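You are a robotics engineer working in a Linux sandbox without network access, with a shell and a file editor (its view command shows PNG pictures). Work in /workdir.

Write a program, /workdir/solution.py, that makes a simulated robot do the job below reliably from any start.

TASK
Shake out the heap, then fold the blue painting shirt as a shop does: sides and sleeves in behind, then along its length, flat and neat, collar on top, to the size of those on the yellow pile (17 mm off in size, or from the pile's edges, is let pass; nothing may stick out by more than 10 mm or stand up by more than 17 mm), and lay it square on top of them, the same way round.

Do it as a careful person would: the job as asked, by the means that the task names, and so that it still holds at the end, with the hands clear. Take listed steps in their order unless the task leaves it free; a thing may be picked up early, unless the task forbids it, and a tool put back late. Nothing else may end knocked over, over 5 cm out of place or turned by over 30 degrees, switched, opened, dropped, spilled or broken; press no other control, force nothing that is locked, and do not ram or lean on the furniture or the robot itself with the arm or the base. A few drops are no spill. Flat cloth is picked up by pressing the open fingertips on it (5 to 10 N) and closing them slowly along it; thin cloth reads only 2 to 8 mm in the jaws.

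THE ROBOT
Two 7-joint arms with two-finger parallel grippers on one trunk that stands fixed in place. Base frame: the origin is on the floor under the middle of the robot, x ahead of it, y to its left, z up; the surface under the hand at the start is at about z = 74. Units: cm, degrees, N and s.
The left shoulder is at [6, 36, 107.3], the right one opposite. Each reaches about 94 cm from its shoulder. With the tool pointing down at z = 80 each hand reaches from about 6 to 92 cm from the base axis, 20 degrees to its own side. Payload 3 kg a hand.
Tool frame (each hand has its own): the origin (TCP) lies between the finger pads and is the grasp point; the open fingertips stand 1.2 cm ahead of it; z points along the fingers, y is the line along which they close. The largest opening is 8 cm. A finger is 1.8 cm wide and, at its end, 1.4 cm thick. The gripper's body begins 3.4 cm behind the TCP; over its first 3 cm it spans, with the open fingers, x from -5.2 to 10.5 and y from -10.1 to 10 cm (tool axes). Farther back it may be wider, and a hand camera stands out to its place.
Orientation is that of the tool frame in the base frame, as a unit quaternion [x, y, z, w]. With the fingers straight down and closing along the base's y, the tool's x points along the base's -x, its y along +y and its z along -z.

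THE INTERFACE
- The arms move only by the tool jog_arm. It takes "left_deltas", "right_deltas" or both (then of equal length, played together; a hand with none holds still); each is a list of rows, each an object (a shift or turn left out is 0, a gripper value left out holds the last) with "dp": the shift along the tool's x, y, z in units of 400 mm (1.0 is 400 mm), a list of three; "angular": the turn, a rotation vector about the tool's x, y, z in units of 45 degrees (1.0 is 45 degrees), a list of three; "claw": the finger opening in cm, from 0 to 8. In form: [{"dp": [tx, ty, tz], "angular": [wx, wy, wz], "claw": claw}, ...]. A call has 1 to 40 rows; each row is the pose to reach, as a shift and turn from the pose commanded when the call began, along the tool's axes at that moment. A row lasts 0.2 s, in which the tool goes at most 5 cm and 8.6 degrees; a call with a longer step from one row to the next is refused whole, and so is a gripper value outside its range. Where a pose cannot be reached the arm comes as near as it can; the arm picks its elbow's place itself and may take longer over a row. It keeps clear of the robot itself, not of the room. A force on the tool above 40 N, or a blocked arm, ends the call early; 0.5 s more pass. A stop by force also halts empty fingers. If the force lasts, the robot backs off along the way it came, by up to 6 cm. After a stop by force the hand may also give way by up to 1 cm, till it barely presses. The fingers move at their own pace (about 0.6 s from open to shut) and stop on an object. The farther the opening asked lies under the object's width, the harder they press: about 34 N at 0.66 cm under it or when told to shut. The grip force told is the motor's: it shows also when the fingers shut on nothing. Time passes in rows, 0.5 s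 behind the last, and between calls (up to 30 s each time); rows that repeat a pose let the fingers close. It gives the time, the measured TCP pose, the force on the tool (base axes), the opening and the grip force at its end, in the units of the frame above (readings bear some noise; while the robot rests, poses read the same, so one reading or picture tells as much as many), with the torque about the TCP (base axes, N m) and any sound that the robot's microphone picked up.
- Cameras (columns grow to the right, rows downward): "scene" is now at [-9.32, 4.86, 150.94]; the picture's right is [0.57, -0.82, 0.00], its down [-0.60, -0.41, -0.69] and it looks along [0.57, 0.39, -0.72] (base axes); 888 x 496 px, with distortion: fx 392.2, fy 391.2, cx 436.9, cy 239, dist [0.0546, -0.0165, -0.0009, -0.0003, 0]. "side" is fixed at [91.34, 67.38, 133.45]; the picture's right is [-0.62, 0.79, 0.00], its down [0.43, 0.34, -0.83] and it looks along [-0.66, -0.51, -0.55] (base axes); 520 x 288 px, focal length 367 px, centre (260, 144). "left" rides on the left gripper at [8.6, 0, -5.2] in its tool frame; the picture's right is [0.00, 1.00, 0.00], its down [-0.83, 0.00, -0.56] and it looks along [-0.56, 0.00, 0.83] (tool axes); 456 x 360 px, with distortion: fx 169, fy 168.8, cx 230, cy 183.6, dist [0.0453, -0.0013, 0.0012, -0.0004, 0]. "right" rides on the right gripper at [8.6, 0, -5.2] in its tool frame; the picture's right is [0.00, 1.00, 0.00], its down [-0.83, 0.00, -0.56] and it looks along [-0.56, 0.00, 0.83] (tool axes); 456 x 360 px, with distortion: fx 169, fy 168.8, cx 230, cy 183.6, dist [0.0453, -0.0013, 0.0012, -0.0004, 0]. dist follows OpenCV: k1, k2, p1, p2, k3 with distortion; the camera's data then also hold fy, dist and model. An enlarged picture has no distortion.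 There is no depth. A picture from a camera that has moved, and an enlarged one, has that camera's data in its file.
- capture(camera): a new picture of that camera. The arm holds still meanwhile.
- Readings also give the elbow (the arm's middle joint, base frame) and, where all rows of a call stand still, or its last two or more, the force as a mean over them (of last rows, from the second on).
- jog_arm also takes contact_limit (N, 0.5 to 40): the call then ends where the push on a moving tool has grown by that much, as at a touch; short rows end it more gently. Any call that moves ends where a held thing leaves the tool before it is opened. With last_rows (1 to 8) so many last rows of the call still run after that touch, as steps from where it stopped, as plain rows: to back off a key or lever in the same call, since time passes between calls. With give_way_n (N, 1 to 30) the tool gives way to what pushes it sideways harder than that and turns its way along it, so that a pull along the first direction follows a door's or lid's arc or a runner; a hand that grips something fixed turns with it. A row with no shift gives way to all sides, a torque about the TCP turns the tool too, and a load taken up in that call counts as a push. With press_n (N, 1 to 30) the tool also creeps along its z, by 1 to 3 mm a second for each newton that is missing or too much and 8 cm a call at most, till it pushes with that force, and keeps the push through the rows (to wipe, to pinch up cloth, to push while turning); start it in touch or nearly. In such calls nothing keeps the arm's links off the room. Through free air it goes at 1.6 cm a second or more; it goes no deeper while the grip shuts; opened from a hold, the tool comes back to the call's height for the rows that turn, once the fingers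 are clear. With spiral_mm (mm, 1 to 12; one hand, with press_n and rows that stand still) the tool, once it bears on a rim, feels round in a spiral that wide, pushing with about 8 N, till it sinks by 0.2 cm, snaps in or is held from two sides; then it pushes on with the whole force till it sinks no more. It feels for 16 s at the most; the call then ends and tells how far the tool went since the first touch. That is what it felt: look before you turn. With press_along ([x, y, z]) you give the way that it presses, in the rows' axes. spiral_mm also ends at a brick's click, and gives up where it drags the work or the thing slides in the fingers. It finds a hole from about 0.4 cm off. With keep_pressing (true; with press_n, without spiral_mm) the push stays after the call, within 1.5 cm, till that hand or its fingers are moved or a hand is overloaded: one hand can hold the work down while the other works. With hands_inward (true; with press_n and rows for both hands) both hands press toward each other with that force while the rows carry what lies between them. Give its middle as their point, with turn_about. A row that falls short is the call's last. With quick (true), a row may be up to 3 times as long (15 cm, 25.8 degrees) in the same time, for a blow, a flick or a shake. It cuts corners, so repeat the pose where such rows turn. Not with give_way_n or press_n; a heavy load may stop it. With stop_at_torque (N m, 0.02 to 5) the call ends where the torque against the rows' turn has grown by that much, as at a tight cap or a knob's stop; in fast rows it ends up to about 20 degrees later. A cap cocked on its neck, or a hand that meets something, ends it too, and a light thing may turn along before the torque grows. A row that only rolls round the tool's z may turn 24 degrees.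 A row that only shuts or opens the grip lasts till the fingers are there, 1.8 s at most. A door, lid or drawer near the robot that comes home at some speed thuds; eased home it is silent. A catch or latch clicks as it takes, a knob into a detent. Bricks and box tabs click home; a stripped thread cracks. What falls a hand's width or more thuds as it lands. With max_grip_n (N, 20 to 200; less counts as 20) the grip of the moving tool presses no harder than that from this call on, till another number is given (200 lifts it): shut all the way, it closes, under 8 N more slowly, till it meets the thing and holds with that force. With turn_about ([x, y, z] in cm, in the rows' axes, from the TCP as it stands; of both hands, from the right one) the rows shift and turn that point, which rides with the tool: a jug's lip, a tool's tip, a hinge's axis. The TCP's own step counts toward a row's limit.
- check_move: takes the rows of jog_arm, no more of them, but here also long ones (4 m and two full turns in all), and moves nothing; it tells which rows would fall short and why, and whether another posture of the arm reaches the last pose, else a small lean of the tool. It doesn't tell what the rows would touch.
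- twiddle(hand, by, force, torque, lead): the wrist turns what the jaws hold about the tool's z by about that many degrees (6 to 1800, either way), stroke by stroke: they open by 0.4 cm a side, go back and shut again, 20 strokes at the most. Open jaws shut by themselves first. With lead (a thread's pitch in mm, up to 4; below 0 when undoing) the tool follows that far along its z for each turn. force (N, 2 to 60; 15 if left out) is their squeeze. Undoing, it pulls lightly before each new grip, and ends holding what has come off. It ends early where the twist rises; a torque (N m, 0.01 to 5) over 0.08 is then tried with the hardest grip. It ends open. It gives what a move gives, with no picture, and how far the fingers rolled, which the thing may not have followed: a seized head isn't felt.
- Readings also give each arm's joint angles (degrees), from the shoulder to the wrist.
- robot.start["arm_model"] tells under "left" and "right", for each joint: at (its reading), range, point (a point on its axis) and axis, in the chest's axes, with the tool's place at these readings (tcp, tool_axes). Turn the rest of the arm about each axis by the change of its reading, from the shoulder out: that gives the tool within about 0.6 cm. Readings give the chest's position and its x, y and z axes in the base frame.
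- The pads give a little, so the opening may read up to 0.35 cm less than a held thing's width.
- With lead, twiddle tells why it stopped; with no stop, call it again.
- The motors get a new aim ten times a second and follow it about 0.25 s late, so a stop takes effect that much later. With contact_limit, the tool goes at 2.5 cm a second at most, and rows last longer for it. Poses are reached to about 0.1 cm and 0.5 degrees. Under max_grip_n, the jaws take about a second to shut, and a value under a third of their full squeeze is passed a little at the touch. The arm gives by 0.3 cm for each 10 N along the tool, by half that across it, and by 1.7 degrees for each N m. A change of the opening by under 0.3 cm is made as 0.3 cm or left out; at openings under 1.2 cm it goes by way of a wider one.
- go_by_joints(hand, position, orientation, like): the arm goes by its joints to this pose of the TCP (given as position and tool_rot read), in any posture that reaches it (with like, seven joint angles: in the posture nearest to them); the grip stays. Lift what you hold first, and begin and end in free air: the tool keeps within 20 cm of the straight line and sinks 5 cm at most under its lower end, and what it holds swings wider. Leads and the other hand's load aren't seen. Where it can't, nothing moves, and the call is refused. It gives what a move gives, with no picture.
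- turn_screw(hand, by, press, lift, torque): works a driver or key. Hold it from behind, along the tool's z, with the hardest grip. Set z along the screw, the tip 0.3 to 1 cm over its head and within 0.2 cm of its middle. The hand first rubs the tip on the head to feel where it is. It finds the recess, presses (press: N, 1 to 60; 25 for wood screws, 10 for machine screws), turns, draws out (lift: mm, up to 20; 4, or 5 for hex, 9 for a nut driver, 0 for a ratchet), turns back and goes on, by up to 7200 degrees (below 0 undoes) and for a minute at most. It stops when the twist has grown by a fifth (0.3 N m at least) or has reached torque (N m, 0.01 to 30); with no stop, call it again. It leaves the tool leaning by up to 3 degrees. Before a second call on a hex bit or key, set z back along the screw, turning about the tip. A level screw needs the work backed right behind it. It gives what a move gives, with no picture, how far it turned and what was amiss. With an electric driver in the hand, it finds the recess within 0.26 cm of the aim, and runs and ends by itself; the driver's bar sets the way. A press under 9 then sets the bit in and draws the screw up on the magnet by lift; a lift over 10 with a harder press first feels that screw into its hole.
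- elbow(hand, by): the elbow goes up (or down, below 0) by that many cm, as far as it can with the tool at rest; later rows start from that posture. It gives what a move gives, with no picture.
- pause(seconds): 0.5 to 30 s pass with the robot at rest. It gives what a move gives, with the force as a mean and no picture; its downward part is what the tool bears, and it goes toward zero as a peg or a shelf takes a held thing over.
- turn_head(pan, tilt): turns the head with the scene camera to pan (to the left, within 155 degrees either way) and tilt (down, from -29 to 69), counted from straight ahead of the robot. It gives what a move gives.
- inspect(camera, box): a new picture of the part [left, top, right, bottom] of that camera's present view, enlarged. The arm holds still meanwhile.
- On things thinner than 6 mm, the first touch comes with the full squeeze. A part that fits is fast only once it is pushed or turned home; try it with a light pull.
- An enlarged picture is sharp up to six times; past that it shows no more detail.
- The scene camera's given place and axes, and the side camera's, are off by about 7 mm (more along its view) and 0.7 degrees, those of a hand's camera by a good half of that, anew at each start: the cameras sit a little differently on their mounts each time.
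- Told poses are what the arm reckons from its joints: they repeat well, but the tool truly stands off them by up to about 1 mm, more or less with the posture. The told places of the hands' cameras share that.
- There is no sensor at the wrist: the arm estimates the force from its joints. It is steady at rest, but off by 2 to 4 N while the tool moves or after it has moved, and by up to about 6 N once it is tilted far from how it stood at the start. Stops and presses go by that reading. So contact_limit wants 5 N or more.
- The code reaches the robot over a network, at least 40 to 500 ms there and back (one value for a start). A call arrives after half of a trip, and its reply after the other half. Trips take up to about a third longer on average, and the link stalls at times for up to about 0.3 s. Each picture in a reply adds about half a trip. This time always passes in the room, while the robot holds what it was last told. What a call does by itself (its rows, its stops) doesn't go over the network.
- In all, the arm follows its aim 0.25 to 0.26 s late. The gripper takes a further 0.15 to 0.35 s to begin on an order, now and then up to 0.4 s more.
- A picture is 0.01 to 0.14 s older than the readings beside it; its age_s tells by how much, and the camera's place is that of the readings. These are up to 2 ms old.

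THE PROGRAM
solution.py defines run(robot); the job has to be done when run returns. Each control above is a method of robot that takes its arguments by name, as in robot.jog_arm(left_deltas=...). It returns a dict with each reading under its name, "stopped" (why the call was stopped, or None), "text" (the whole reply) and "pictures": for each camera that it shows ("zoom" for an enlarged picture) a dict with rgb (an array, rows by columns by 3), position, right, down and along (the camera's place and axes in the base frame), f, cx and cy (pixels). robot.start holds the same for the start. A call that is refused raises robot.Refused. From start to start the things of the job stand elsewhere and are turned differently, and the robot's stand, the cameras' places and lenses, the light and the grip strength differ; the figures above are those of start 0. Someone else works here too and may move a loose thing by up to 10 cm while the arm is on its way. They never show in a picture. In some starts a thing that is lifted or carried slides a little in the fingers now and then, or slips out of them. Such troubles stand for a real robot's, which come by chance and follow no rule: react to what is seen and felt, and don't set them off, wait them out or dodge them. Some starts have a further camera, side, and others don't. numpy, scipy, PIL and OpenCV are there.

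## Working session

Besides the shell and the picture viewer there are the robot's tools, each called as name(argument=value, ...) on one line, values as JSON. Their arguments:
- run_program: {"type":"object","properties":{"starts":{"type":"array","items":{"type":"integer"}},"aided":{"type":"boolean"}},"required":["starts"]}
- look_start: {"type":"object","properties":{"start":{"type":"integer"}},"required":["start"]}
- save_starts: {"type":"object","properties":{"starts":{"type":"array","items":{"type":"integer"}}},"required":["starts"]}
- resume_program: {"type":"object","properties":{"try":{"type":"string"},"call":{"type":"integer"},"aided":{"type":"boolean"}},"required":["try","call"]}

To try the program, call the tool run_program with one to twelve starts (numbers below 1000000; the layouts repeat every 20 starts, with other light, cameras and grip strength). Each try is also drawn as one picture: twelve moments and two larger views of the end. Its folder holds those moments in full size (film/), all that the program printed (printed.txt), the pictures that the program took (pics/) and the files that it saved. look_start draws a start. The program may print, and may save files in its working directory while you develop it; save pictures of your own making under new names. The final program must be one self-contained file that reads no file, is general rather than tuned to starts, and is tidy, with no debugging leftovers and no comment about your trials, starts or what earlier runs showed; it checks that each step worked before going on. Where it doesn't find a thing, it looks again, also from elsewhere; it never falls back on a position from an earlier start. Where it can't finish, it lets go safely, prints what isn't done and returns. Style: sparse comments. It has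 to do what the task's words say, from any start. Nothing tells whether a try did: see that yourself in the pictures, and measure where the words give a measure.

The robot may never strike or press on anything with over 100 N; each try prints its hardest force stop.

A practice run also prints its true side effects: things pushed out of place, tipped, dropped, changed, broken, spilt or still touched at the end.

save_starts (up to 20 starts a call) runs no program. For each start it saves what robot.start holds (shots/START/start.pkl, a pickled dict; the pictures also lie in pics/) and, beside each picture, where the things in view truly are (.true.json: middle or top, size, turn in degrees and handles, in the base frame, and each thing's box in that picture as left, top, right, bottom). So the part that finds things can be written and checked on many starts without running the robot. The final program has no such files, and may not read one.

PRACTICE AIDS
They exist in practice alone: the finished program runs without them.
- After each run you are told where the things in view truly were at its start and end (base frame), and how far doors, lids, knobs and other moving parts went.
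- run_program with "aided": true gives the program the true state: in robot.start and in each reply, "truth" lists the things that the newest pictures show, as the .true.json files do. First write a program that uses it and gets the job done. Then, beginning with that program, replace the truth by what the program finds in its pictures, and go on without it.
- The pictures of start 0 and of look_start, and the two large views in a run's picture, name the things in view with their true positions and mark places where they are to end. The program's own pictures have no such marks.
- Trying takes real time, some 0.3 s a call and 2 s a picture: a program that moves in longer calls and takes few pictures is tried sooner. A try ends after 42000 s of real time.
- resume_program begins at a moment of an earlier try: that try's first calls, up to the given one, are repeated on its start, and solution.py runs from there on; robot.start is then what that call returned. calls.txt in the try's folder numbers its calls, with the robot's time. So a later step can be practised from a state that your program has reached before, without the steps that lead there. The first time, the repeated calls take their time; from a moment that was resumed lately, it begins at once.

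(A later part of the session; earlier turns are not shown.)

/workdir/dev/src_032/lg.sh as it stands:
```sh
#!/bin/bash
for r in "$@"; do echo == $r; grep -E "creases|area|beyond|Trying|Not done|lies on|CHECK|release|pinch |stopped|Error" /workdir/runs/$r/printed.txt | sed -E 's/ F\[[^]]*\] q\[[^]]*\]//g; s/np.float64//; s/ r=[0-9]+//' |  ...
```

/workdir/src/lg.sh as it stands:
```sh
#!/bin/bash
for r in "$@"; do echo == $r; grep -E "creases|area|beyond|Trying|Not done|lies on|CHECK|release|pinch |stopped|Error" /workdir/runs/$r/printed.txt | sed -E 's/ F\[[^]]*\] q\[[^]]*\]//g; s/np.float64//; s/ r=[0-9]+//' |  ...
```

run_program(starts=[40,48,77,27], aided=true)

```text
start 40: the program ran to its end; ended at 511 s after 160 calls; force stops 0; side effects: none; picture: runs/032_start40/film.png
truly, at the start (base frame, cm): blue painting shirt middle [56.6, 37.7, 77.0], its own corners (two of the hem, then the upper outer ends) [[63.7, 38.5, 74.2], [58.2, 37.9, 74.1], [53.0, 47.9, 74.1], [62.6, 30.2, 74.1]], the middle of its top edge [48.0, 40.4, 74.4], 20% lying open; folded yellow painting shirt middle [59.2, 10.1, 77.1], turned -67.0 degrees; folded yellow painting shirt middle [60.0, 10.8, 75.0], turned -70.0 degrees; orange paint pan middle [54.0, -19.5, 74.7], turned -89.0 degrees; teal paint pan middle [60.5, -19.5, 74.7], turned -86.0 degrees; beige paint pan middle [54.0, -24.7, 74.7], turned -87.0 degrees; brown paint pan middle [67.0, -19.5, 74.7], turned -92.0 degrees; pink paint pan middle [60.5, -24.7, 74.7], turned -93.0 degrees
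truly, at the end (base frame, cm): blue painting shirt middle [61.8, 41.6, 74.6], its own corners (two of the hem, then the upper outer ends) [[42.3, 57.4, 75.4], [38.5, 31.8, 75.3], [66.9, 21.5, 74.3], [68.5, 60.1, 74.4]], the middle of its top edge [80.4, 38.8, 74.2], 82% lying open; grey paint pan middle [60.5, -29.9, 74.7], turned -91.0 degrees; pink paint pan middle [60.5, -24.7, 74.7], turned -93.0 degrees; blue paint pan middle [54.0, -29.9, 74.7], turned -94.0 degrees; beige paint pan middle [54.0, -24.7, 74.7], turned -87.0 degrees; black paint pan middle [67.0, -29.9, 74.7], turned -88.0 degrees; yellow paint pan middle [67.0, -24.7, 74.7], turned -90.0 degrees; teal paint pan middle [60.5, -19.5, 74.7], turned -86.0 degrees; orange paint pan middle [54.0, -19.5, 74.7], turned -89.0 degrees; brown paint pan middle [67.0, -19.5, 74.7], turned -92.0 degrees; red paint pan middle [73.5, -29.9, 74.7], turned -94.0 degrees; green paint pan middle [73.5, -24.7, 74.7], turned -87.0 degrees; purple paint pan middle [73.5, -19.5, 74.7], turned -89.0 degrees; keeper bar middle [54.0, -47.5, 75.3], turned -90.0 degrees; walnut palette block middle [66.5, -47.5, 75.9], turned -90.0 degrees; bar rest middle [54.0, -47.5, 74.4], turned -90.0 degrees
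0,3] q[-12,14,46] | r [60.0,-28.0,100.0] w8.00 F[1,1,0] q[20,-2,51] 
#148 t=484.1 r=6559 tug/release | l [78.7,38.8,81.5] w4.03 F[0,0,1] q[-14,14,50] | r [60.0,-28.0,100.0] w8.00 F[0,1,0] q[20,-2,51] 
#149 t=488.4 r=6568 see_shirt/look | l [66.5,38.1,114.3] w8.00 F[-1,0,1] q[-32,10,103] | r [60.1,-28.0,100.0] w8.00 F[1,-2,0] q[20,-2,51] 
  #150 inspect left see_shirt/look
     truth corners=[[38.2,31.2,74.4],[74.3,24.2,74.2],[76.5,54.2,74.2],[42.1,58.4,75.1]] own_corners=[[42.3,57.4,75.4],[38.4,31.3,75.5],[64.5,22.5,74.4],[68.5,60.1,74.4]] neck=[80.2,38.8,74.2] top_z=76.6
   area 1263 spots 10 collar 2.5 loose (np.float64(2.5), True, [8.5, 8.5], [82.0, 39.0], -3)
#151 t=490.1 r=6573 fold_first_side/see_shirt/look | l [66.5,38.0,114.3] w8.00 F[-1,0,1] q[-32,10,103] | r [60.0,-28.0,100.1] w8.00 F[0,0,-1] q[20,-2,52] 
  #152 inspect left fold_first_side/see_shirt/look
     truth corners=[[38.2,31.2,74.4],[74.3,24.2,74.2],[76.5,54.2,74.2],[42.1,58.4,75.1]] own_corners=[[42.3,57.4,75.4],[38.4,31.3,75.5],[64.5,22.5,74.4],[68.5,60.1,74.4]] neck=[80.2,38.8,74.2] top_z=76.6
   area 1264 spots 11 collar 2.4 loose (np.float64(2.4), True, [8.5, 8.5], [82.0, 39.0], -3)
#154 t=495.9 r=6595 fold_first_side/fold_behind/descend | l [78.9,31.1,76.3] w4.00 F[-1,0,2] q[-21,24,48] | r [39.2,36.4,76.2] w4.99 F[-1,-1,1] q[16,-35,59] 
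#155 t=498.6 r=6643 fold_first_side/fold_behind/pinch | l [79.2,32.0,75.5] w1.95 F[-1,-1,11] q[-20,24,48] | r [39.8,37.7,75.6] w2.34 F[3,0,8] q[15,-32,66] 
#156 t=503.9 r=6690 fold_first_side/fold_behind | l [78.1,27.5,75.9] w1.95 F[-2,0,0] q[-21,25,48] | r [38.4,26.4,75.9] w2.24 F[-1,0,0] q[5,-31,35] 
#157 t=505.9 r=6720 fold_first_side/fold_behind/release | l [78.2,24.9,83.9] w3.46 F[0,0,0] q[-23,22,54] | r [38.6,23.6,83.9] w3.55 F[0,0,0] q[8,-31,38] 
#158 t=510.0 r=6729 fold_second_side/see_shirt/look | l [66.3,37.1,114.3] w8.00 F[-1,1,0] q[-33,11,103] | r [60.1,-27.8,99.9] w7.97 F[1,1,1] q[0,0,52] 
  #159 inspect left fold_second_side/see_shirt/look
     truth corners=[[38.5,31.8,75.3],[74.6,24.7,74.1],[76.5,54.2,74.2],[42.1,58.4,75.1]] own_corners=[[42.3,57.4,75.4],[38.5,31.8,75.3],[66.9,21.5,74.3],[68.5,60.1,74.4]] neck=[80.4,38.8,74.2] top_z=76.6
Not done: the first side is not folded in.
#160 t=511.3 r=6733  | l [66.3,37.1,114.3] w8.00 F[-1,1,1] q[-33,11,103] | r [60.1,-27.8,99.9] w7.97 F[1,0,1] q[0,0,52] 
front 34.39999999999996 err [-0.35566987 -0.16424223] pile [59.07303744 10.09856477] 23.122696 22.98903087419388 19.236407924390544 78.1

start 48: the program ran to its end; ended at 820 s after 232 calls; force stops 0; side effects: none; picture: runs/032_start48/film.png
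truly, at the start (base frame, cm): blue painting shirt middle [58.4, 40.3, 77.0], its own corners (two of the hem, then the upper outer ends) [[51.3, 39.5, 74.2], [56.8, 40.1, 74.1], [62.0, 30.1, 74.1], [52.4, 47.8, 74.1]], the middle of its top edge [67.0, 37.6, 74.4], 20% lying open; folded yellow painting shirt middle [58.3, 9.6, 77.1], turned -107.0 degrees; folded yellow painting shirt middle [59.3, 9.7, 75.0], turned -110.0 degrees; orange paint pan middle [54.0, -19.5, 74.7], turned -89.0 degrees; teal paint pan middle [60.5, -19.5, 74.7], turned -86.0 degrees
truly, at the end (base frame, cm): blue painting shirt middle [51.4, 51.7, 75.3], its own corners (two of the hem, then the upper outer ends) [[61.2, 68.9, 74.2], [53.3, 58.8, 75.8], [40.6, 27.3, 74.5], [52.5, 68.7, 74.4]], the middle of its top edge [38.7, 52.3, 74.6], 49% lying open; grey paint pan middle [60.5, -29.9, 74.7], turned -91.0 degrees; pink paint pan middle [60.5, -24.7, 74.7], turned -93.0 degrees; blue paint pan middle [54.0, -29.9, 74.7], turned -94.0 degrees; beige paint pan middle [54.0, -24.7, 74.7], turned -87.0 degrees; black paint pan middle [67.0, -29.9, 74.7], turned -88.0 degrees; yellow paint pan middle [67.0, -24.7, 74.7], turned -90.0 degrees; teal paint pan middle [60.5, -19.5, 74.7], turned -86.0 degrees; orange paint pan middle [54.0, -19.5, 74.7], turned -89.0 degrees; folded yellow painting shirt middle [58.3, 9.6, 77.1], turned -107.0 degrees; brown paint pan middle [67.0, -19.5, 74.7], turned -92.0 degrees; red paint pan middle [73.5, -29.9, 74.7], turned -94.0 degrees; green paint pan middle [73.5, -24.7, 74.7], turned -87.0 degrees; folded yellow painting shirt middle [59.3, 9.7, 75.0], turned -110.0 degrees; purple paint pan middle [73.5, -19.5, 74.7], turned -89.0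 degrees; keeper bar middle [54.0, -47.5, 75.3], turned -90.0 degrees
 [40.3,71.8,85.1] w3.98 F[0,-1,0] q[-1,0,28] | r [40.2,25.3,85.3] w4.04 F[2,-1,1] q[-32,35,34] 
#218 t=781.7 r=10304 see_shirt/look | l [66.4,42.1,114.5] w7.97 F[0,-1,1] q[18,-8,102] | r [60.2,-27.9,100.0] w8.00 F[1,0,1] q[-69,16,53] 
#219 t=784.9 r=10310 go_by_joints | l [66.4,42.1,114.5] w7.97 F[-1,0,1] q[18,-8,102] | r [60.0,-28.0,100.0] w8.00 F[0,-2,0] q[4,0,51] 
  #220 inspect left see_shirt/look
     truth corners=[[38.4,72.1,74.5],[36.3,25.6,75.2],[56.7,31.6,76.1],[69.4,61.2,74.5]] own_corners=[[55.2,53.7,74.4],[39.5,70.3,74.3],[69.6,60.0,74.6],[37.3,26.1,74.1]] neck=[59.5,36.2,74.8] top_z=76.6
   area 946 spots 0 collar 3.5 loose (np.float64(3.5), False, [8.5, 8.5], [60.0, 35.0], -43)
#222 t=791.9 r=10329 trail/descend | l [67.6,60.2,77.1] w3.46 F[0,-1,1] q[-11,13,37] | r [60.0,-28.0,100.0] w8.00 F[0,-2,0] q[4,0,51] 
#223 t=796.1 r=10425 trail/pinch | l [67.7,60.2,75.4] w0.25 F[0,-2,9] q[-10,13,36] | r [60.0,-28.0,100.0] w8.00 F[0,-1,0] q[4,0,51] 
#224 t=801.3 r=10486 trail | l [57.8,71.9,130.8] w0.23 F[2,0,1] q[-8,3,105] | r [60.0,-28.0,100.0] w8.00 F[1,-1,0] q[4,0,51] 
#225 t=805.4 r=10529 trail/shake | l [57.8,71.9,130.9] w0.23 F[-1,-1,1] q[-9,3,105] | r [60.0,-28.0,100.0] w8.00 F[0,0,1] q[4,0,51] 
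#226 t=810.0 r=10590 trail | l [41.8,28.6,77.4] w0.23 F[0,0,2] q[14,-4,29] | r [60.0,-28.0,100.0] w8.00 F[1,-1,1] q[4,0,51] 
#227 t=812.2 r=10614 trail/release | l [41.9,28.7,85.4] w4.03 F[-1,-2,1] q[18,3,42] | r [60.1,-28.0,100.0] w8.00 F[1,-1,0] q[4,0,51] 
Not done: the shirt could not be laid out.
#228 t=813.6 r=10617  | l [41.8,28.7,95.9] w8.00 F[-1,0,1] q[17,7,61] | r [60.0,-28.0,100.0] w8.00 F[1,0,1] q[4,0,51] 
front 34.79999999999996 err [0.54653059 0.26797052] pile [58.19523381  9.92546854] -16.84436 22.680996666076084 19.61667093360024 78.0
#229 t=816.2 r=10622 stereo | l [66.2,3.9,102.7] w8.00 F[-1,2,1] q[22,-6,88] | r [59.9,-28.0,100.0] w8.00 F[0,0,0] q[4,0,52] 
  #230 inspect left stereo
     truth corners=[[36.6,37.1,74.5],[42.7,27.0,75.0],[67.0,64.8,76.3],[53.9,69.2,74.6]] own_corners=[[61.2,68.9,74.2],[53.3,58.8,75.8],[40.6,27.3,74.5],[52.5,68.7,74.4]] neck=[38.7,52.3,74.6] top_z=78.5
#231 t=819.0 r=10628 stereo | l [66.2,15.9,102.6] w8.00 F[-1,0,2] q[20,-4,82] | r [60.0,-28.1,99.9] w8.00 F[0,0,1] q[4,-1,52] 
  #232 inspect left stereo
     truth corners=[[36.6,37.1,74.5],[42.7,27.0,75.0],[67.0,64.8,76.3],[53.9,69.2,74.6]] own_corners=[[61.2,68.9,74.2],[53.3,58.8,75.8],[40.6,27.3,74.5],[52.5,68.7,74.4]] neck=[38.7,52.3,74.6] top_z=78.5

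start 77: the program ran to its end; ended at 791 s after 232 calls; force stops 0; side effects: none; picture: runs/032_start77/film.png
truly, at the start (base frame, cm): blue painting shirt middle [56.6, 37.8, 77.0], its own corners (two of the hem, then the upper outer ends) [[63.7, 38.6, 74.2], [58.2, 37.9, 74.1], [53.0, 47.9, 74.1], [62.6, 30.2, 74.1]], the middle of its top edge [48.0, 40.4, 74.4], 20% lying open; folded yellow painting shirt middle [62.8, 8.9, 77.1], turned -67.0 degrees; folded yellow painting shirt middle [63.6, 9.6, 75.0], turned -70.0 degrees
truly, at the end (base frame, cm): blue painting shirt middle [61.6, 39.5, 74.5], its own corners (two of the hem, then the upper outer ends) [[41.0, 56.0, 75.3], [39.2, 26.2, 74.5], [64.0, 20.0, 74.5], [72.9, 60.9, 74.3]], the middle of its top edge [80.0, 36.7, 74.2], 88% lying open; grey paint pan middle [60.5, -29.9, 74.7], turned -91.0 degrees; pink paint pan middle [60.5, -24.7, 74.7], turned -93.0 degrees; blue paint pan middle [54.0, -29.9, 74.7], turned -94.0 degrees; beige paint pan middle [54.0, -24.7, 74.7], turned -87.0 degrees; black paint pan middle [67.0, -29.9, 74.7], turned -88.0 degrees; yellow paint pan middle [67.0, -24.7, 74.7], turned -90.0 degrees; teal paint pan middle [60.5, -19.5, 74.7], turned -86.0 degrees; orange paint pan middle [54.0, -19.5, 74.7], turned -89.0 degrees; brown paint pan middle [67.0, -19.5, 74.7], turned -92.0 degrees; red paint pan middle [73.5, -29.9, 74.7], turned -94.0 degrees; green paint pan middle [73.5, -24.7, 74.7], turned -87.0 degrees; purple paint pan middle [73.5, -19.5, 74.7], turned -89.0 degrees; keeper bar middle [54.0, -47.5, 75.3], turned -90.0 degrees; walnut palette block middle [66.5, -47.5, 75.9], turned -90.0 degrees; bar rest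 middle [54.0, -47.5, 74.4], turned -90.0 degrees
7 inspect left see_shirt/look
     truth corners=[[31.4,53.1,62.7],[32.6,24.7,63.6],[64.6,30.6,74.2],[54.7,60.7,74.6]] own_corners=[[31.4,53.1,62.7],[32.5,25.5,61.6],[49.4,17.4,74.2],[55.7,60.1,74.6]] neck=[63.0,35.8,74.6] top_z=76.4
   area 920 spots 11 collar 1.8 loose (np.float64(1.8), True, [7.75, 8.5], [64.0, 36.0], -1)
   creases 21
#219 t=744.5 r=9913 lay_by_shoulders/descend | l [60.7,48.3,76.2] w4.00 F[1,2,0] q[1,11,27] | r [58.6,25.0,75.9] w3.97 F[-1,0,0] q[33,-33,56] 
#220 t=752.2 r=10003 lay_by_shoulders/pinch | l [60.8,48.2,75.5] w0.32 F[-1,2,9] q[1,11,26] | r [58.7,25.2,75.5] w0.41 F[-3,2,8] q[33,-33,56] 
#221 t=756.2 r=10062 lay_by_shoulders | l [57.6,49.0,121.8] w0.29 F[1,2,0] q[1,8,87] | r [54.3,25.9,122.1] w0.41 F[0,0,0] q[42,-25,72] 
#222 t=758.5 r=10096 lay_by_shoulders/shake | l [57.6,49.0,121.8] w0.29 F[0,1,-1] q[0,8,87] | r [54.4,25.9,122.1] w0.41 F[-1,-2,2] q[43,-25,72] 
#223 t=764.1 r=10173 lay_by_shoulders | l [68.3,49.4,77.2] w0.29 F[0,1,-1] q[-3,20,42] | r [65.4,26.1,79.8] w0.41 F[-1,0,0] q[32,-33,30] 
#224 t=766.7 r=10202 lay_by_shoulders/release | l [68.3,49.4,82.2] w4.00 F[1,0,0] q[-3,18,46] | r [65.4,26.1,85.2] w4.00 F[-1,1,2] q[32,-32,32] 
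#225 t=771.2 r=10211 see_shirt/look | l [66.4,38.0,114.3] w8.00 F[0,0,0] q[-14,4,101] | r [59.9,-28.0,100.1] w8.00 F[-1,1,-1] q[40,-4,51] 
  #226 inspect left see_shirt/look
     truth corners=[[32.3,55.9,71.6],[32.5,26.4,71.2],[66.0,23.9,74.1],[64.3,60.8,74.2]] own_corners=[[32.3,55.9,71.6],[33.0,26.1,69.9],[59.5,18.8,74.2],[64.3,60.8,74.2]] neck=[71.2,36.8,74.4] top_z=77.6
   area 1157 spots 11 collar 1.6 loose (np.float64(1.6), True, [8.5, 8.5], [72.0, 36.0], -3)
   creases 29
#228 t=776.7 r=10229 tug/descend | l [69.5,36.5,76.3] w4.00 F[-1,1,0] q[-1,1,32] | r [59.9,-28.0,100.1] w8.00 F[0,-2,-2] q[40,-5,51] 
#229 t=784.3 r=10322 tug/pinch | l [69.6,36.5,75.5] w0.52 F[-3,-2,9] q[0,1,32] | r [59.9,-28.0,100.1] w8.00 F[0,-2,-2] q[40,-5,51] 
#230 t=786.1 r=10356 tug | l [78.9,36.6,75.5] w0.26 F[0,0,3] q[0,0,45] | r [59.9,-28.0,100.1] w8.00 F[0,-3,0] q[40,-5,51] 
#231 t=789.2 r=10429 tug/release | l [78.9,36.6,81.2] w3.97 F[0,-2,-1] q[0,0,49] | r [59.9,-28.0,100.1] w8.00 F[0,-3,0] q[40,-5,52] 
Not done: the shirt could not be laid out.
#232 t=790.9 r=10432  | l [78.9,36.6,96.1] w7.95 F[-1,-1,-1] q[1,-1,63] | r [59.9,-28.0,100.1] w8.00 F[0,-2,0] q[40,-5,52] 
front 34.99999999999996 err [0.25197039 0.1470209 ] pile [62.68427565  9.09574032] 22.584686 22.61981678131282 19.14332651092579 77.77

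start 27: the program ran to its end; ended at 800 s after 240 calls; force stops 0; side effects: none; picture: runs/032_start27/film.png
truly, at the start (base frame, cm): blue painting shirt middle [56.6, 37.7, 77.0], its own corners (two of the hem, then the upper outer ends) [[63.7, 38.5, 74.2], [58.2, 37.9, 74.1], [53.0, 47.9, 74.1], [62.6, 30.2, 74.1]], the middle of its top edge [48.0, 40.4, 74.4], 20% lying open; folded yellow painting shirt middle [61.8, -1.0, 77.1], turned -84.0 degrees; folded yellow painting shirt middle [63.0, -0.1, 75.0], turned -87.0 degrees; orange paint pan middle [54.0, -19.5, 74.7], turned -89.0 degrees; teal paint pan middle [60.5, -19.5, 74.7], turned -86.0 degrees
truly, at the end (base frame, cm): blue painting shirt middle [61.0, -0.9, 79.5], its own corners (two of the hem, then the upper outer ends) [[67.5, 3.9, 78.8], [66.3, -2.8, 78.7], [65.3, 3.0, 79.0], [67.4, -5.7, 79.7]], the middle of its top edge [72.4, 0.4, 78.3], 27% lying open; grey paint pan middle [60.5, -29.9, 74.7], turned -91.0 degrees; pink paint pan middle [60.5, -24.7, 74.7], turned -93.0 degrees; blue paint pan middle [54.0, -29.9, 74.7], turned -94.0 degrees; beige paint pan middle [54.0, -24.7, 74.7], turned -87.0 degrees; black paint pan middle [67.0, -29.9, 74.7], turned -88.0 degrees; yellow paint pan middle [67.0, -24.7, 74.7], turned -90.0 degrees; teal paint pan middle [60.5, -19.5, 74.7], turned -86.0 degrees; orange paint pan middle [54.0, -19.5, 74.7], turned -89.0 degrees; brown paint pan middle [67.0, -19.5, 74.7], turned -92.0 degrees; folded yellow painting shirt middle [61.8, -1.0, 77.1], turned -84.0 degrees; red paint pan middle [73.5, -29.9, 74.7], turned -94.0 degrees; green paint pan middle [73.5, -24.7, 74.7], turned -87.0 degrees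; folded yellow painting shirt middle [63.0, -0.1, 75.0], turned -87.0 degrees; purple paint pan middle [73.5, -19.5, 74.7], turned -89.0 degrees; keeper bar middle [54.0, -47.5, 75.3], turned -90.0 degrees
[60.0,-28.0,100.0] w8.00 F[0,2,1] q[8,-1,51] 
#229 t=776.5 r=9547 pat/pat | l [68.1,-5.5,84.1] w3.02 F[-1,0,-1] q[-52,52,67] | r [60.0,-28.0,100.0] w8.00 F[0,2,1] q[8,-1,51] 
#230 t=779.5 r=9555 pat/check_result/look | l [66.1,0.1,102.2] w8.00 F[-1,0,-1] q[-53,46,104] | r [59.9,-28.1,100.0] w8.00 F[-1,2,0] q[8,-1,52] 
  #231 inspect left pat/check_result/look
     truth corners=[[50.8,6.5,79.5],[51.9,-10.3,78.9],[72.6,-8.8,79.8],[71.6,8.8,78.6]] own_corners=[[67.4,3.9,78.8],[66.2,-3.1,78.7],[65.3,3.0,79.1],[67.4,-5.8,79.7]] neck=[72.4,0.1,78.3] top_z=81.6
   beyond [[-0.3, -0.8], [-0.1, -0.2]] step 0.4
#232 t=788.7 r=9696 pat/pat | l [65.2,4.0,84.3] w3.00 F[-2,1,-1] q[-56,54,59] | r [59.9,-28.1,100.0] w8.00 F[-1,2,0] q[8,-1,52] 
#233 t=790.9 r=9700 final_check/check_result/look | l [66.3,0.2,102.4] w7.99 F[-2,0,-1] q[-53,46,104] | r [60.0,-28.0,100.0] w8.00 F[-1,2,0] q[8,-1,52] 
  #234 inspect left final_check/check_result/look
     truth corners=[[50.8,6.5,79.5],[51.9,-10.3,79.2],[72.9,-8.5,79.8],[71.4,9.1,78.5]] own_corners=[[67.5,3.9,78.8],[66.3,-2.8,78.7],[65.3,3.0,79.0],[67.4,-5.7,79.7]] neck=[72.4,0.4,78.3] top_z=81.4
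   beyond [[-0.2, -0.7], [-0.2, -0.4]] step 0.2
#235 t=793.3 r=9707 final_check/check_result/look | l [66.3,0.2,102.2] w7.99 F[-2,-1,-1] q[-52,46,105] | r [60.0,-28.0,100.0] w8.00 F[0,1,0] q[8,-1,51] 
  #236 inspect left final_check/check_result/look
     truth corners=[[50.8,6.5,79.5],[51.9,-10.3,79.2],[72.9,-8.5,79.8],[71.4,9.1,78.5]] own_corners=[[67.5,3.9,78.8],[66.3,-2.8,78.7],[65.3,3.0,79.0],[67.4,-5.7,79.7]] neck=[72.4,0.4,78.3] top_z=81.4
   beyond: accepted
The folded shirt lies on the pile.
front 34.99999999999996 err [-0.02803648 -0.33638338] pile [61.55826873 -0.86205697] 6.079651 22.488659471141112 18.869591244139098 78.08
#237 t=796.5 r=9715 stereo | l [67.8,-2.9,102.4] w7.99 F[-4,-2,-1] q[-46,49,112] | r [60.0,-28.0,100.0] w8.00 F[0,1,0] q[8,-1,51] 
  #238 inspect left stereo
     truth corners=[[50.8,6.5,79.5],[51.9,-10.3,79.2],[72.9,-8.5,79.8],[71.4,9.1,78.5]] own_corners=[[67.5,3.9,78.8],[66.3,-2.8,78.7],[65.3,3.0,79.0],[67.4,-5.7,79.7]] neck=[72.4,0.4,78.3] top_z=81.4
#239 t=799.1 r=9722 stereo | l [69.5,5.1,102.9] w7.99 F[-2,-1,-2] q[-56,46,102] | r [60.0,-28.0,99.9] w8.00 F[0,1,0] q[8,-1,52] 
  #240 inspect left stereo
     truth corners=[[50.8,6.5,79.5],[51.9,-10.3,79.2],[72.9,-8.5,79.8],[71.4,9.1,78.5]] own_corners=[[67.5,3.9,78.8],[66.3,-2.8,78.7],[65.3,3.0,79.0],[67.4,-5.7,79.7]] neck=[72.4,0.4,78.3] top_z=81.4
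```

```bash
cd /workdir/src; ./keep.sh 032_start40 032_start48 032_start77 032_start27; ./lg.sh 032_start40 032_start48 | grep -v -E "release"; python3 seq.py 'inspect.*(see_shirt)' 032_start40 032_start48; tail -1 /tmp/pol_new.txt /tmp/pol_old.txt 2>/dev/null; tail -n1 /tmp/pol_new.txt; tail -n1 /tmp/pol_old.txt
```

```text
== 032_start40
#12 t=24.9 survey/see_pile/feel_height | l [58.9,9.9,79.3] w3.01 | r [60.0,-28.0,100.0] w8.00 stopped in row 22 (left hand): the force on the tool changed by as much as w
   area 304 spots 4 collar None loose ((14.8), False, [8.5, 4.25], [62.0, 44.0], 48)
#18 t=48.9 trail/pinch | l [52.5,47.4,75.6] w0.32 | r [60.0,-28.0,100.0] w8.00 
   area 656 spots 8 collar None loose ((21.3), False, [8.5, 3.5], [62.0, 61.0], 45)
#28 t=81.9 spread/pinch | l [55.1,68.3,75.5] w0.32 | r [41.0,25.1,75.7] w0.38 
   area 984 spots 10 collar 2.3 loose ((2.3), True, [8.5, 8.5], [62.0, 31.0], -45)
#38 t=117.6 lay_by_shoulders/pinch | l [67.4,43.5,75.5] w0.29 | r [53.6,27.9,75.5] w0.35 
   area 898 spots 9 collar 1.0 loose ((1.0), True, [8.5, 8.5], [62.0, 37.0], -1)
   creases 34
#47 t=145.3 lay_by_shoulders/pinch | l [57.3,49.2,75.5] w0.26 | r [56.1,26.1,75.5] w0.29 
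   area 1201 spots 11 collar 1.3 loose ((1.3), True, [8.5, 6.75], [71.0, 39.0], -1)
   creases 15
#56 t=174.2 tug/pinch | l [68.0,38.9,75.5] w0.32 | r [59.9,-28.0,100.0] w8.00 
   area 1338 spots 11 collar 2.1 loose ((2.1), True, [8.5, 8.5], [81.0, 39.0], 1)
   area 1340 spots 12 collar 2.0 loose ((2.0), True, [8.5, 8.5], [81.0, 39.0], 2)
#65 t=194.0 fold_first_side/fold_behind/pinch | l [78.9,32.8,75.5] w0.32 | r [39.0,36.3,75.5] w0.45 
#72 t=215.8 fold_second_side/fold_behind/pinch | l [76.9,40.5,75.5] w0.35 | r [37.9,38.9,75.7] w0.29 
#81 t=253.2 lay_on_pile/pinch | l [57.2,37.3,75.8] w0.70 | r [57.3,29.6,75.8] w0.61 
#82 t=253.8 lay_on_pile | l [57.2,37.3,75.9] w0.70 | r [57.3,29.6,75.9] w0.58 stopped in row 1 (left hand): the arm was blocked (arm near the other arm); the commanded po
Trying again, as a move was stopped: stopped in row 1 (left hand): the arm was blocked (arm near the other arm); the commanded pose is now the measured one.
   area 679 spots 8 collar 5.2 loose ((5.2), True, [4.5, 4.75], [79.0, 35.0], 5)
#89 t=275.6 unfold/trail/pinch | l [77.7,30.1,75.6] w0.22 | r [60.0,-28.0,99.7] w8.00 
#98 t=307.9 unfold/spread/pinch | l [63.6,58.8,75.6] w0.29 | r [40.5,26.5,75.6] w0.35 
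#109 t=345.6 unfold/trail/pinch | l [55.5,25.7,75.5] w0.42 | r [60.0,-27.7,100.1] w8.00 
   area 615 spots 0 collar None loose ((18.0), False, [8.0, 8.5], [54.0, 68.0], -251)
#118 t=380.3 spread/pinch | l [59.4,67.3,75.6] w0.38 | r [40.5,25.7,75.5] w0.35 
   area 876 spots 1 collar 1.5 loose ((1.5), True, [8.5, 8.5], [60.0, 34.0], -32)
#128 t=417.6 lay_by_shoulders/pinch | l [62.1,47.1,75.5] w0.35 | r [53.0,29.0,75.6] w0.35 
   area 845 spots 9 collar 1.8 loose ((1.8), True, [8.5, 8.5], [61.0, 38.0], -3)
   creases 24
#137 t=450.7 lay_by_shoulders/pinch | l [57.1,50.4,75.5] w0.29 | r [55.6,26.6,75.5] w0.32 
   area 1181 spots 11 collar 1.6 loose ((1.6), True, [8.5, 8.5], [71.0, 39.0], -6)
   creases 13
#146 t=479.6 tug/pinch | l [68.2,38.6,75.5] w0.35 | r [60.0,-28.0,100.0] w8.00 
   area 1263 spots 10 collar 2.5 loose ((2.5), True, [8.5, 8.5], [82.0, 39.0], -3)
   area 1264 spots 11 collar 2.4 loose ((2.4), True, [8.5, 8.5], [82.0, 39.0], -3)
#155 t=498.6 fold_first_side/fold_behind/pinch | l [79.2,32.0,75.5] w1.95 | r [39.8,37.7,75.6] w2.34 
Not done: the first side is not folded in.
== 032_start48
#12 t=28.3 survey/see_pile/feel_height | l [57.9,9.8,79.2] w2.98 | r [59.9,-28.0,100.0] w8.00 stopped in row 23 (left hand): the force on the tool changed by as much as w
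   area 289 spots 7 collar None loose ((16.2), False, [7.25, 7.5], [66.0, 43.0], 31)
#17 t=45.3 trail/pinch | l [62.3,30.5,75.6] w0.25 | r [60.0,-28.0,100.0] w8.00 
   area 619 spots 8 collar None loose None
#26 t=76.4 spread/pinch | l [52.6,73.9,75.4] w0.34 | r [41.4,27.6,75.6] w0.35 
   area 1020 spots 11 collar 1.4 loose ((1.4), True, [8.5, 8.5], [63.0, 33.0], -42)
#36 t=118.7 lay_by_shoulders/pinch | l [67.7,45.3,75.5] w0.36 | r [54.6,29.4,75.6] w0.36 
   area 899 spots 14 collar 2.1 loose ((2.1), True, [8.5, 8.5], [64.0, 36.0], 0)
   creases 18
#45 t=155.0 lay_by_shoulders/pinch | l [59.4,48.6,75.5] w0.32 | r [57.2,24.9,75.7] w0.39 
   area 1198 spots 13 collar 1.2 loose ((1.2), True, [8.5, 7.0], [72.0, 38.0], 0)
   creases 10
#54 t=186.7 tug/pinch | l [69.6,37.8,75.4] w0.33 | r [60.2,-28.1,99.7] w7.97 
   area 1330 spots 13 collar 1.3 loose ((1.3), True, [8.5, 8.5], [81.0, 38.0], 4)
   area 1329 spots 13 collar 1.0 loose ((1.0), True, [8.5, 8.5], [81.0, 38.0], 5)
#63 t=207.8 fold_first_side/fold_behind/pinch | l [78.2,31.7,75.5] w0.40 | r [39.2,34.3,75.5] w0.47 
#70 t=229.8 fold_second_side/fold_behind/pinch | l [76.7,40.8,75.5] w0.40 | r [38.3,38.7,75.7] w0.39 
Trying again, as the hands cannot reach the next grip.
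   area 682 spots 7 collar 3.0 loose ((3.0), True, [4.75, 3.75], [82.0, 36.0], 7)
#81 t=258.1 unfold/trail/pinch | l [80.3,31.2,75.6] w0.19 | r [60.0,-28.0,100.0] w7.96 
#90 t=295.1 unfold/spread/pinch | l [58.2,64.2,75.8] w0.42 | r [40.9,29.4,75.5] w0.41 
#92 t=302.9 unfold/spread/pull_taut | l [67.6,63.4,117.8] w0.41 | r [60.1,21.6,117.8] w0.41 stopped in row 10 (left hand): the force on the tool changed by as much as was
#100 t=333.3 unfold/trail/pinch | l [57.5,35.5,75.4] w0.37 | r [60.0,-28.0,100.1] w8.00 
   area 641 spots 9 collar None loose ((21.5), False, [8.5, 4.5], [61.0, 60.0], 45)
#109 t=365.7 spread/pinch | l [55.2,63.4,75.6] w0.22 | r [39.8,28.9,75.5] w0.39 
   area 734 spots 5 collar None loose ((26.1), True, [7.75, 8.5], [49.0, 25.0], -26)
#119 t=404.8 trail/pinch | l [60.4,51.4,75.4] w0.26 | r [60.1,-27.8,100.2] w7.97 
   area 518 spots 6 collar None loose ((14.9), False, [8.0, 8.5], [45.0, 61.0], -203)
#128 t=435.3 spread/pinch | l [57.9,71.1,75.8] w0.15 | r [41.1,29.4,75.5] w0.26 
   area 850 spots 8 collar None loose None
#139 t=474.6 trail/pinch | l [42.6,71.3,75.6] w0.37 | r [60.2,-27.9,99.7] w7.95 
   area 672 spots 7 collar None loose None
#148 t=515.4 spread/pinch | l [68.3,63.9,75.4] w0.41 | r [41.5,28.1,75.6] w0.45 
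#150 t=523.4 spread/pull_taut | l [68.6,67.9,117.7] w0.34 | r [60.1,21.3,118.0] w0.39 stopped in row 7 (left hand): the force on the tool changed by as much as was asked;
   area 759 spots 3 collar None loose ((21.6), False, [8.5, 8.5], [61.0, 50.0], -9)
#158 t=552.0 trail/pinch | l [46.2,24.0,75.5] w0.11 | r [60.1,-27.9,100.2] w7.97 
Trying again, as the left hand has no hold of the cloth.
   area 762 spots 4 collar None loose ((22.3), False, [8.5, 8.5], [61.0, 50.0], -10)
#165 t=578.8 trail/pinch | l [59.8,53.4,75.5] w0.39 | r [60.0,-28.0,100.0] w7.97 
   area 585 spots 0 collar None loose ((19.8), False, [5.25, 8.5], [46.0, 62.0], -230)
#174 t=613.8 spread/pinch | l [63.3,66.1,75.5] w0.48 | r [41.0,29.0,75.6] w0.45 
#176 t=623.1 spread/pull_taut | l [68.7,69.7,117.7] w0.28 | r [60.2,21.7,117.9] w0.43 stopped in row 14 (left hand): the force on the tool changed by as much as was asked
   area 930 spots 0 collar None loose None
#184 t=656.8 spread/pinch | l [59.4,65.1,75.4] w0.40 | r [40.0,25.5,75.6] w0.40 
   area 873 spots 2 collar 3.3 loose ((3.3), False, [8.5, 8.5], [61.0, 59.0], 34)
#194 t=691.6 trail/pinch | l [41.0,71.3,75.6] w0.45 | r [59.9,-28.0,100.0] w7.96 
   area 602 spots 0 collar 6.9 loose ((6.9), False, [8.5, 8.5], [39.0, 51.0], -196)
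#203 t=722.4 trail/pinch | l [41.4,27.8,75.7] w0.39 | r [60.0,-28.1,100.0] w7.96 
   area 617 spots 0 collar None loose ((22.6), False, [8.25, 8.5], [41.0, 51.0], -195)
#212 t=757.5 spread/pinch | l [58.7,70.6,75.6] w0.40 | r [41.1,28.1,75.6] w0.46 
   area 946 spots 0 collar 3.5 loose ((3.5), False, [8.5, 8.5], [60.0, 35.0], -43)
#223 t=796.1 trail/pinch | l [67.7,60.2,75.4] w0.25 | r [60.0,-28.0,100.0] w8.00 
Not done: the shirt could not be laid out.
times [274, 262, 193, 236, 253, 306, 186, 739, 193, 252, 216, 194, 289, 245, 297, 697, 514, 421, 596, 368, 220, 239, 218, 440, 249, 249, 714, 423, 221, 386] mean 336.3333333333333
times [274, 262, 193, 236, 253, 306, 186, 739, 193, 252, 216, 194, 289, 245, 297, 666, 387, 421, 1209, 374, 220, 239, 218, 554, 249, 249, 714, 423, 221, 441] mean 357.3333333333333
```

View /workdir/dev/v.jpg

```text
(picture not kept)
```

```bash
cd /workdir/src; ./lg.sh 032_start77 032_start27 | grep -v -E "release"; python3 seq.py 'inspect.*(see_shirt)' 032_start77 032_start27; grep -E "lay_on_pile" ../runs/032_start40/printed.txt ../runs/032_start48/printed.txt -h | cut -c1-330; grep -A3 -B3 "^#15[45]" ../runs/032_start40/printed.txt | cut -c1-200; grep -n -E "^ ?15[345]" ../runs/032_start40/calls.txt | cut -c1-600
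```

```text
== 032_start77
#13 t=30.8 survey/see_pile/feel_height | l [62.4,9.0,79.0] w2.99 | r [60.0,-28.0,100.0] w8.00 stopped in row 24 (left hand): the force on the tool changed by as much as w
   area 293 spots 3 collar None loose ((13.5), False, [4.5, 7.5], [48.0, 38.0], -172)
#19 t=51.3 trail/pinch | l [52.8,47.5,75.6] w0.32 | r [60.0,-28.0,100.0] w8.00 
   area 571 spots 7 collar None loose ((13.6), False, [8.5, 3.75], [62.0, 61.0], 32)
#29 t=88.3 spread/pinch | l [57.8,65.4,75.7] w0.35 | r [41.9,23.8,75.6] w0.43 
   area 1060 spots 12 collar 1.0 loose ((1.0), True, [8.5, 8.5], [63.0, 32.0], -46)
#39 t=131.1 lay_by_shoulders/pinch | l [68.1,43.6,75.5] w0.43 | r [54.7,28.6,75.5] w0.49 
   area 907 spots 13 collar 1.7 loose ((1.7), True, [8.5, 8.5], [65.0, 36.0], -4)
   creases 29
#48 t=165.5 lay_by_shoulders/pinch | l [60.8,48.2,75.5] w0.38 | r [57.9,25.4,75.5] w0.41 
   area 1176 spots 13 collar 0.6 loose ((0.6), True, [8.5, 8.5], [72.0, 38.0], -2)
   creases 27
#57 t=198.5 tug/pinch | l [69.7,37.6,75.4] w0.32 | r [59.8,-28.0,100.0] w7.97 
   area 1301 spots 11 collar 1.4 loose ((1.4), True, [8.5, 8.5], [82.0, 37.0], -6)
   area 1299 spots 11 collar 1.2 loose ((1.2), True, [8.5, 8.5], [82.0, 37.0], -6)
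#66 t=219.1 fold_first_side/fold_behind/pinch | l [78.2,31.0,75.4] w0.41 | r [40.8,36.6,75.5] w0.41 
#73 t=240.6 fold_second_side/fold_behind/pinch | l [76.6,38.2,75.5] w0.38 | r [37.5,37.2,75.7] w0.46 
#82 t=272.7 lay_on_pile/pinch | l [57.5,35.8,75.8] w0.78 | r [58.0,27.2,75.7] w0.72 
   beyond [[0.1, -0.8], [-0.5, -0.3]] step 0.2
   beyond [[0.4, -0.5], [-0.6, -0.7]] step 0.2
   beyond [[0.4, -0.4], [-0.6, -0.7]] step 0.2
   beyond: accepted
Trying again, as this is a forced refold.
   area 386 spots 6 collar 4.1 loose ((4.1), False, [4.25, 5.25], [74.0, 13.0], 24)
#114 t=344.5 unfold/trail/pinch | l [73.0,8.0,80.0] w0.35 | r [60.0,-27.9,100.1] w8.00 
#124 t=381.8 unfold/spread/pinch | l [61.4,54.2,75.4] w0.41 | r [40.1,24.5,75.4] w0.49 
#126 t=390.8 unfold/spread/pull_taut | l [67.8,59.6,117.6] w0.43 | r [60.4,19.4,117.8] w0.46 stopped in row 12 (left hand): the force on the tool changed by as much as wa
#135 t=419.2 unfold/trail/pinch | l [51.8,26.2,76.0] w0.84 | r [59.8,-27.9,99.8] w7.97 
   area 434 spots 3 collar None loose ((29.1), False, [3.5, 5.75], [34.0, 29.0], -164)
#144 t=458.3 spread/pinch | l [60.4,50.4,75.5] w0.35 | r [39.2,23.9,75.8] w0.41 
#146 t=466.4 spread/pull_taut | l [67.1,55.9,117.7] w0.35 | r [60.3,19.0,118.0] w0.41 stopped in row 9 (left hand): the force on the tool changed by as much as was asked;
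   area 514 spots 0 collar None loose ((17.0), False, [4.5, 6.25], [36.0, 27.0], -180)
#154 t=495.5 trail/pinch | l [57.1,40.2,75.5] w0.38 | r [60.0,-27.9,99.8] w8.00 
   area 887 spots 0 collar None loose ((24.5), False, [8.5, 8.5], [65.0, 52.0], -23)
#163 t=532.6 spread/pinch | l [65.1,63.6,75.4] w0.35 | r [41.3,24.3,75.5] w0.49 
   area 848 spots 2 collar 1.5 loose ((1.5), True, [8.5, 8.5], [59.0, 59.0], 39)
#173 t=569.6 trail/pinch | l [65.4,34.0,75.5] w0.35 | r [60.0,-28.0,99.9] w7.97 
   area 472 spots 0 collar 1.8 loose ((1.8), True, [8.5, 8.5], [55.0, 45.0], -6)
#182 t=606.5 lay_by_shoulders/pinch | l [52.5,58.5,76.3] w0.41 | r [51.5,36.9,75.8] w0.43 
   area 912 spots 11 collar 1.4 loose ((1.4), True, [8.0, 8.5], [65.0, 36.0], -9)
   creases 24
#192 t=644.9 lay_by_shoulders/pinch | l [61.9,48.5,75.5] w0.41 | r [57.9,25.6,75.6] w0.43 
   area 1160 spots 11 collar 1.4 loose ((1.4), True, [8.5, 8.5], [73.0, 37.0], 0)
   creases 38
#201 t=677.3 spread/pinch | l [36.8,52.0,75.6] w0.26 | r [56.2,20.9,75.6] w0.46 
#203 t=687.2 spread/pull_taut | l [68.1,61.6,117.7] w0.23 | r [60.3,19.1,117.9] w0.46 stopped in row 15 (left hand): the force on the tool changed by as much as was asked
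   area 919 spots 9 collar 1.1 loose ((1.1), True, [8.5, 8.5], [62.0, 30.0], -35)
#211 t=717.2 lay_by_shoulders/pinch | l [65.4,41.9,75.5] w0.32 | r [55.1,24.3,75.5] w0.38 
   area 920 spots 11 collar 1.8 loose ((1.8), True, [7.75, 8.5], [64.0, 36.0], -1)
   creases 21
#220 t=752.2 lay_by_shoulders/pinch | l [60.8,48.2,75.5] w0.32 | r [58.7,25.2,75.5] w0.41 
   area 1157 spots 11 collar 1.6 loose ((1.6), True, [8.5, 8.5], [72.0, 36.0], -3)
   creases 29
#229 t=784.3 tug/pinch | l [69.6,36.5,75.5] w0.52 | r [59.9,-28.0,100.1] w8.00 
Not done: the shirt could not be laid out.
== 032_start27
#12 t=31.1 survey/see_pile/feel_height | l [61.4,-0.9,79.3] w2.98 | r [60.0,-28.0,100.0] w8.00 stopped in row 22 (left hand): the force on the tool changed by as much as 
   area 294 spots 4 collar None loose ((15.9), False, [4.5, 7.25], [48.0, 38.0], -171)
#18 t=54.8 trail/pinch | l [52.9,47.3,75.7] w0.37 | r [60.0,-28.0,100.0] w8.00 
   area 608 spots 0 collar None loose ((8.1), False, [8.5, 8.5], [38.0, 46.0], -203)
#28 t=93.5 spread/pinch | l [58.7,65.5,75.4] w0.35 | r [41.2,22.9,75.6] w0.40 
   area 921 spots 7 collar 1.4 loose ((1.4), True, [8.5, 8.5], [61.0, 33.0], -40)
#38 t=133.5 lay_by_shoulders/pinch | l [65.8,45.8,75.5] w0.31 | r [53.5,29.2,75.5] w0.46 
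   area 1020 spots 13 collar 1.7 loose ((1.7), True, [7.0, 8.5], [69.0, 33.0], -2)
   creases 27
#47 t=170.0 lay_by_shoulders/pinch | l [65.0,45.7,75.5] w0.35 | r [63.8,23.5,75.6] w0.47 
   area 1258 spots 14 collar 1.4 loose ((1.4), True, [7.25, 8.5], [75.0, 33.0], -5)
   creases 20
#56 t=203.2 tug/pinch | l [72.4,33.6,75.4] w0.42 | r [60.0,-28.0,100.0] w8.00 
   area 1315 spots 12 collar 4.6 loose ((4.6), True, [8.5, 8.5], [81.0, 34.0], -2)
   area 1315 spots 13 collar 4.4 loose ((4.4), True, [8.5, 8.5], [81.0, 34.0], -3)
#65 t=225.5 fold_first_side/fold_behind/pinch | l [78.6,27.6,75.4] w0.38 | r [40.2,32.9,75.5] w0.40 
#72 t=247.7 fold_second_side/fold_behind/pinch | l [76.6,35.1,75.4] w0.46 | r [38.0,34.6,75.5] w0.40 
#81 t=276.6 lay_on_pile/pinch | l [57.8,33.4,75.9] w0.74 | r [57.7,25.2,75.8] w0.82 
   beyond [[-0.1, -0.1], [-0.1, -0.5]] step 0.2
   beyond [[0.1, 0.1], [-0.2, -0.6]] step 0.3
   beyond [[0.1, 0.3], [-0.2, -0.6]] step 0.3
   beyond: accepted
Trying again, as this is a forced refold.
   area 384 spots 6 collar 2.6 loose ((2.6), False, [4.75, 4.75], [73.0, 1.0], 10)
#115 t=368.4 unfold/trail/pinch | l [71.3,-4.5,79.8] w0.38 | r [60.0,-27.9,100.0] w8.00 
#125 t=408.2 unfold/spread/pinch | l [59.8,55.4,76.0] w0.62 | r [40.8,23.5,75.5] w0.40 
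#127 t=415.4 unfold/spread/pull_taut | l [67.4,58.6,117.6] w0.53 | r [60.4,19.0,117.7] w0.38 stopped in row 8 (left hand): the force on the tool changed by as much as was
#135 t=446.0 unfold/trail/pinch | l [64.6,34.4,75.5] w0.41 | r [60.1,-27.9,100.1] w7.99 
   area 589 spots 3 collar None loose ((31.7), True, [8.5, 6.25], [61.0, 55.0], -19)
#144 t=482.3 spread/pinch | l [59.3,61.3,75.7] w0.42 | r [40.6,23.6,75.5] w0.34 
#146 t=492.0 spread/pull_taut | l [68.9,66.5,117.6] w0.38 | r [60.6,19.3,117.8] w0.30 stopped in row 15 (left hand): the force on the tool changed by as much as was asked
   area 900 spots 0 collar 4.4 loose ((4.4), False, [8.5, 8.5], [60.0, 31.0], -54)
#154 t=519.0 trail/pinch | l [67.2,54.4,75.4] w0.31 | r [60.3,-27.9,100.0] w8.00 
   area 626 spots 0 collar None loose None
#163 t=555.8 spread/pinch | l [58.4,65.6,75.4] w0.38 | r [40.8,23.4,75.4] w0.43 
   area 849 spots 0 collar 1.5 loose ((1.5), True, [8.5, 8.5], [58.0, 31.0], -43)
#173 t=595.2 lay_by_shoulders/pinch | l [63.3,42.8,75.5] w0.46 | r [50.1,27.2,75.5] w0.41 
   area 1003 spots 10 collar 2.9 loose ((2.9), True, [8.5, 8.5], [68.0, 34.0], -2)
   creases 22
#182 t=624.7 lay_by_shoulders/pinch | l [64.6,46.3,75.5] w0.34 | r [61.5,22.9,75.5] w0.35 
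   area 1280 spots 13 collar 2.8 loose ((2.8), True, [8.5, 8.5], [75.0, 34.0], -6)
   creases 17
#191 t=659.5 tug/pinch | l [71.8,33.8,75.4] w0.38 | r [59.6,-27.9,100.0] w8.00 
   area 1296 spots 15 collar 8.4 loose ((8.4), True, [8.5, 8.5], [81.0, 34.0], -3)
   area 1296 spots 15 collar 8.6 loose ((8.6), True, [8.5, 8.5], [81.0, 34.0], -2)
#200 t=681.5 fold_first_side/fold_behind/pinch | l [78.9,27.2,75.4] w0.38 | r [40.4,32.6,75.5] w0.46 
#207 t=704.6 fold_second_side/fold_behind/pinch | l [77.4,34.7,75.4] w0.46 | r [37.9,35.6,75.5] w0.47 
#216 t=739.7 lay_on_pile/pinch | l [57.5,33.2,75.9] w0.79 | r [57.1,24.8,75.9] w0.86 
   beyond [[-0.5, -1.1], [0.0, -0.1]] step 0.3
   beyond [[-0.3, -0.8], [-0.1, -0.2]] step 0.4
   beyond [[-0.2, -0.7], [-0.2, -0.4]] step 0.2
   beyond: accepted
The folded shirt lies on the pile.
#75 t=226.6 r=3028 lay_on_pile/see_pile/look | l [65.5,10.1,102.4] w8.00 F[0,1,2] q[-15,14,89] | r [60.1,-28.0,100.0] w8.00 F[2,1,-1] q[-2,0,51] 
  #76 inspect left lay_on_pile/see_pile/look
#77 t=230.0 r=3037 lay_on_pile/measure_strip/see_shirt/look | l [65.1,33.0,114.2] w8.00 F[0,0,2] q[-21,7,101] | r [60.0,-28.0,100.1] w8.00 F[2,1,0] q[-2,0,51] 
  #78 inspect left lay_on_pile/measure_strip/see_shirt/look
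#80 t=236.2 r=3057 lay_on_pile/descend | l [57.1,37.6,76.4] w7.20 F[0,-2,0] q[-22,59,37] | r [57.1,29.0,76.6] w7.20 F[0,0,1] q[10,-11,41] 
#81 t=253.2 r=3653 lay_on_pile/pinch | l [57.2,37.3,75.8] w0.70 F[-2,0,12] q[-21,59,36] | r [57.3,29.6,75.8] w0.61 F[0,-1,10] q[10,-10,42] 
#82 t=253.8 r=3672 lay_on_pile | l [57.2,37.3,75.9] w0.70 F[0,-1,4] q[-21,59,36] | r [57.3,29.6,75.9] w0.58 F[0,-1,0] q[10,-10,42] stopped in row 1 (left hand): the arm was blocked (arm near the other arm); the commanded pose is now the measured one
#73 t=241.8 r=3148 lay_on_pile/see_pile/look | l [64.5,10.0,102.4] w7.99 F[1,0,2] q[-20,16,88] | r [60.1,-27.9,100.0] w7.96 F[0,-1,1] q[-5,1,51] 
  #74 inspect left lay_on_pile/see_pile/look
#75 t=245.8 r=3160 lay_on_pile/measure_strip/see_shirt/look | l [65.4,32.9,114.3] w7.99 F[-1,0,2] q[-29,10,101] | r [60.0,-28.1,100.0] w7.96 F[0,1,1] q[-5,0,52] 
  #76 inspect left lay_on_pile/measure_strip/see_shirt/look
  #152 inspect left fold_first_side/see_shirt/look
     truth corners=[[38.2,31.2,74.4],[74.3,24.2,74.2],[76.5,54.2,74.2],[42.1,58.4,75.1]] own_corners=[[42.3,57.4,75.4],[38.4,31.3,75.5],[64.5,22.5,74.4],[68.5,60.1,74.4]] neck=[80.2,38.8,74.2] top_z=7
   area 1264 spots 11 collar 2.4 loose (np.float64(2.4), True, [8.5, 8.5], [82.0, 39.0], -3)
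#154 t=495.9 r=6595 fold_first_side/fold_behind/descend | l [78.9,31.1,76.3] w4.00 F[-1,0,2] q[-21,24,48] | r [39.2,36.4,76.2] w4.99 F[-1,-1,1] q[16,-35,59] 
#155 t=498.6 r=6643 fold_first_side/fold_behind/pinch | l [79.2,32.0,75.5] w1.95 F[-1,-1,11] q[-20,24,48] | r [39.8,37.7,75.6] w2.34 F[3,0,8] q[15,-32,66] 
#156 t=503.9 r=6690 fold_first_side/fold_behind | l [78.1,27.5,75.9] w1.95 F[-2,0,0] q[-21,25,48] | r [38.4,26.4,75.9] w2.24 F[-1,0,0] q[5,-31,35] 
#157 t=505.9 r=6720 fold_first_side/fold_behind/release | l [78.2,24.9,83.9] w3.46 F[0,0,0] q[-23,22,54] | r [38.6,23.6,83.9] w3.55 F[0,0,0] q[8,-31,38] 
#158 t=510.0 r=6729 fold_second_side/see_shirt/look | l [66.3,37.1,114.3] w8.00 F[-1,1,0] q[-33,11,103] | r [60.1,-27.8,99.9] w7.97 F[1,1,1] q[0,0,52] 
153:153 490.9 s check_move
154:154 495.9 s jog_arm
155:155 498.6 s jog_arm
```

View /workdir/dev/v.jpg

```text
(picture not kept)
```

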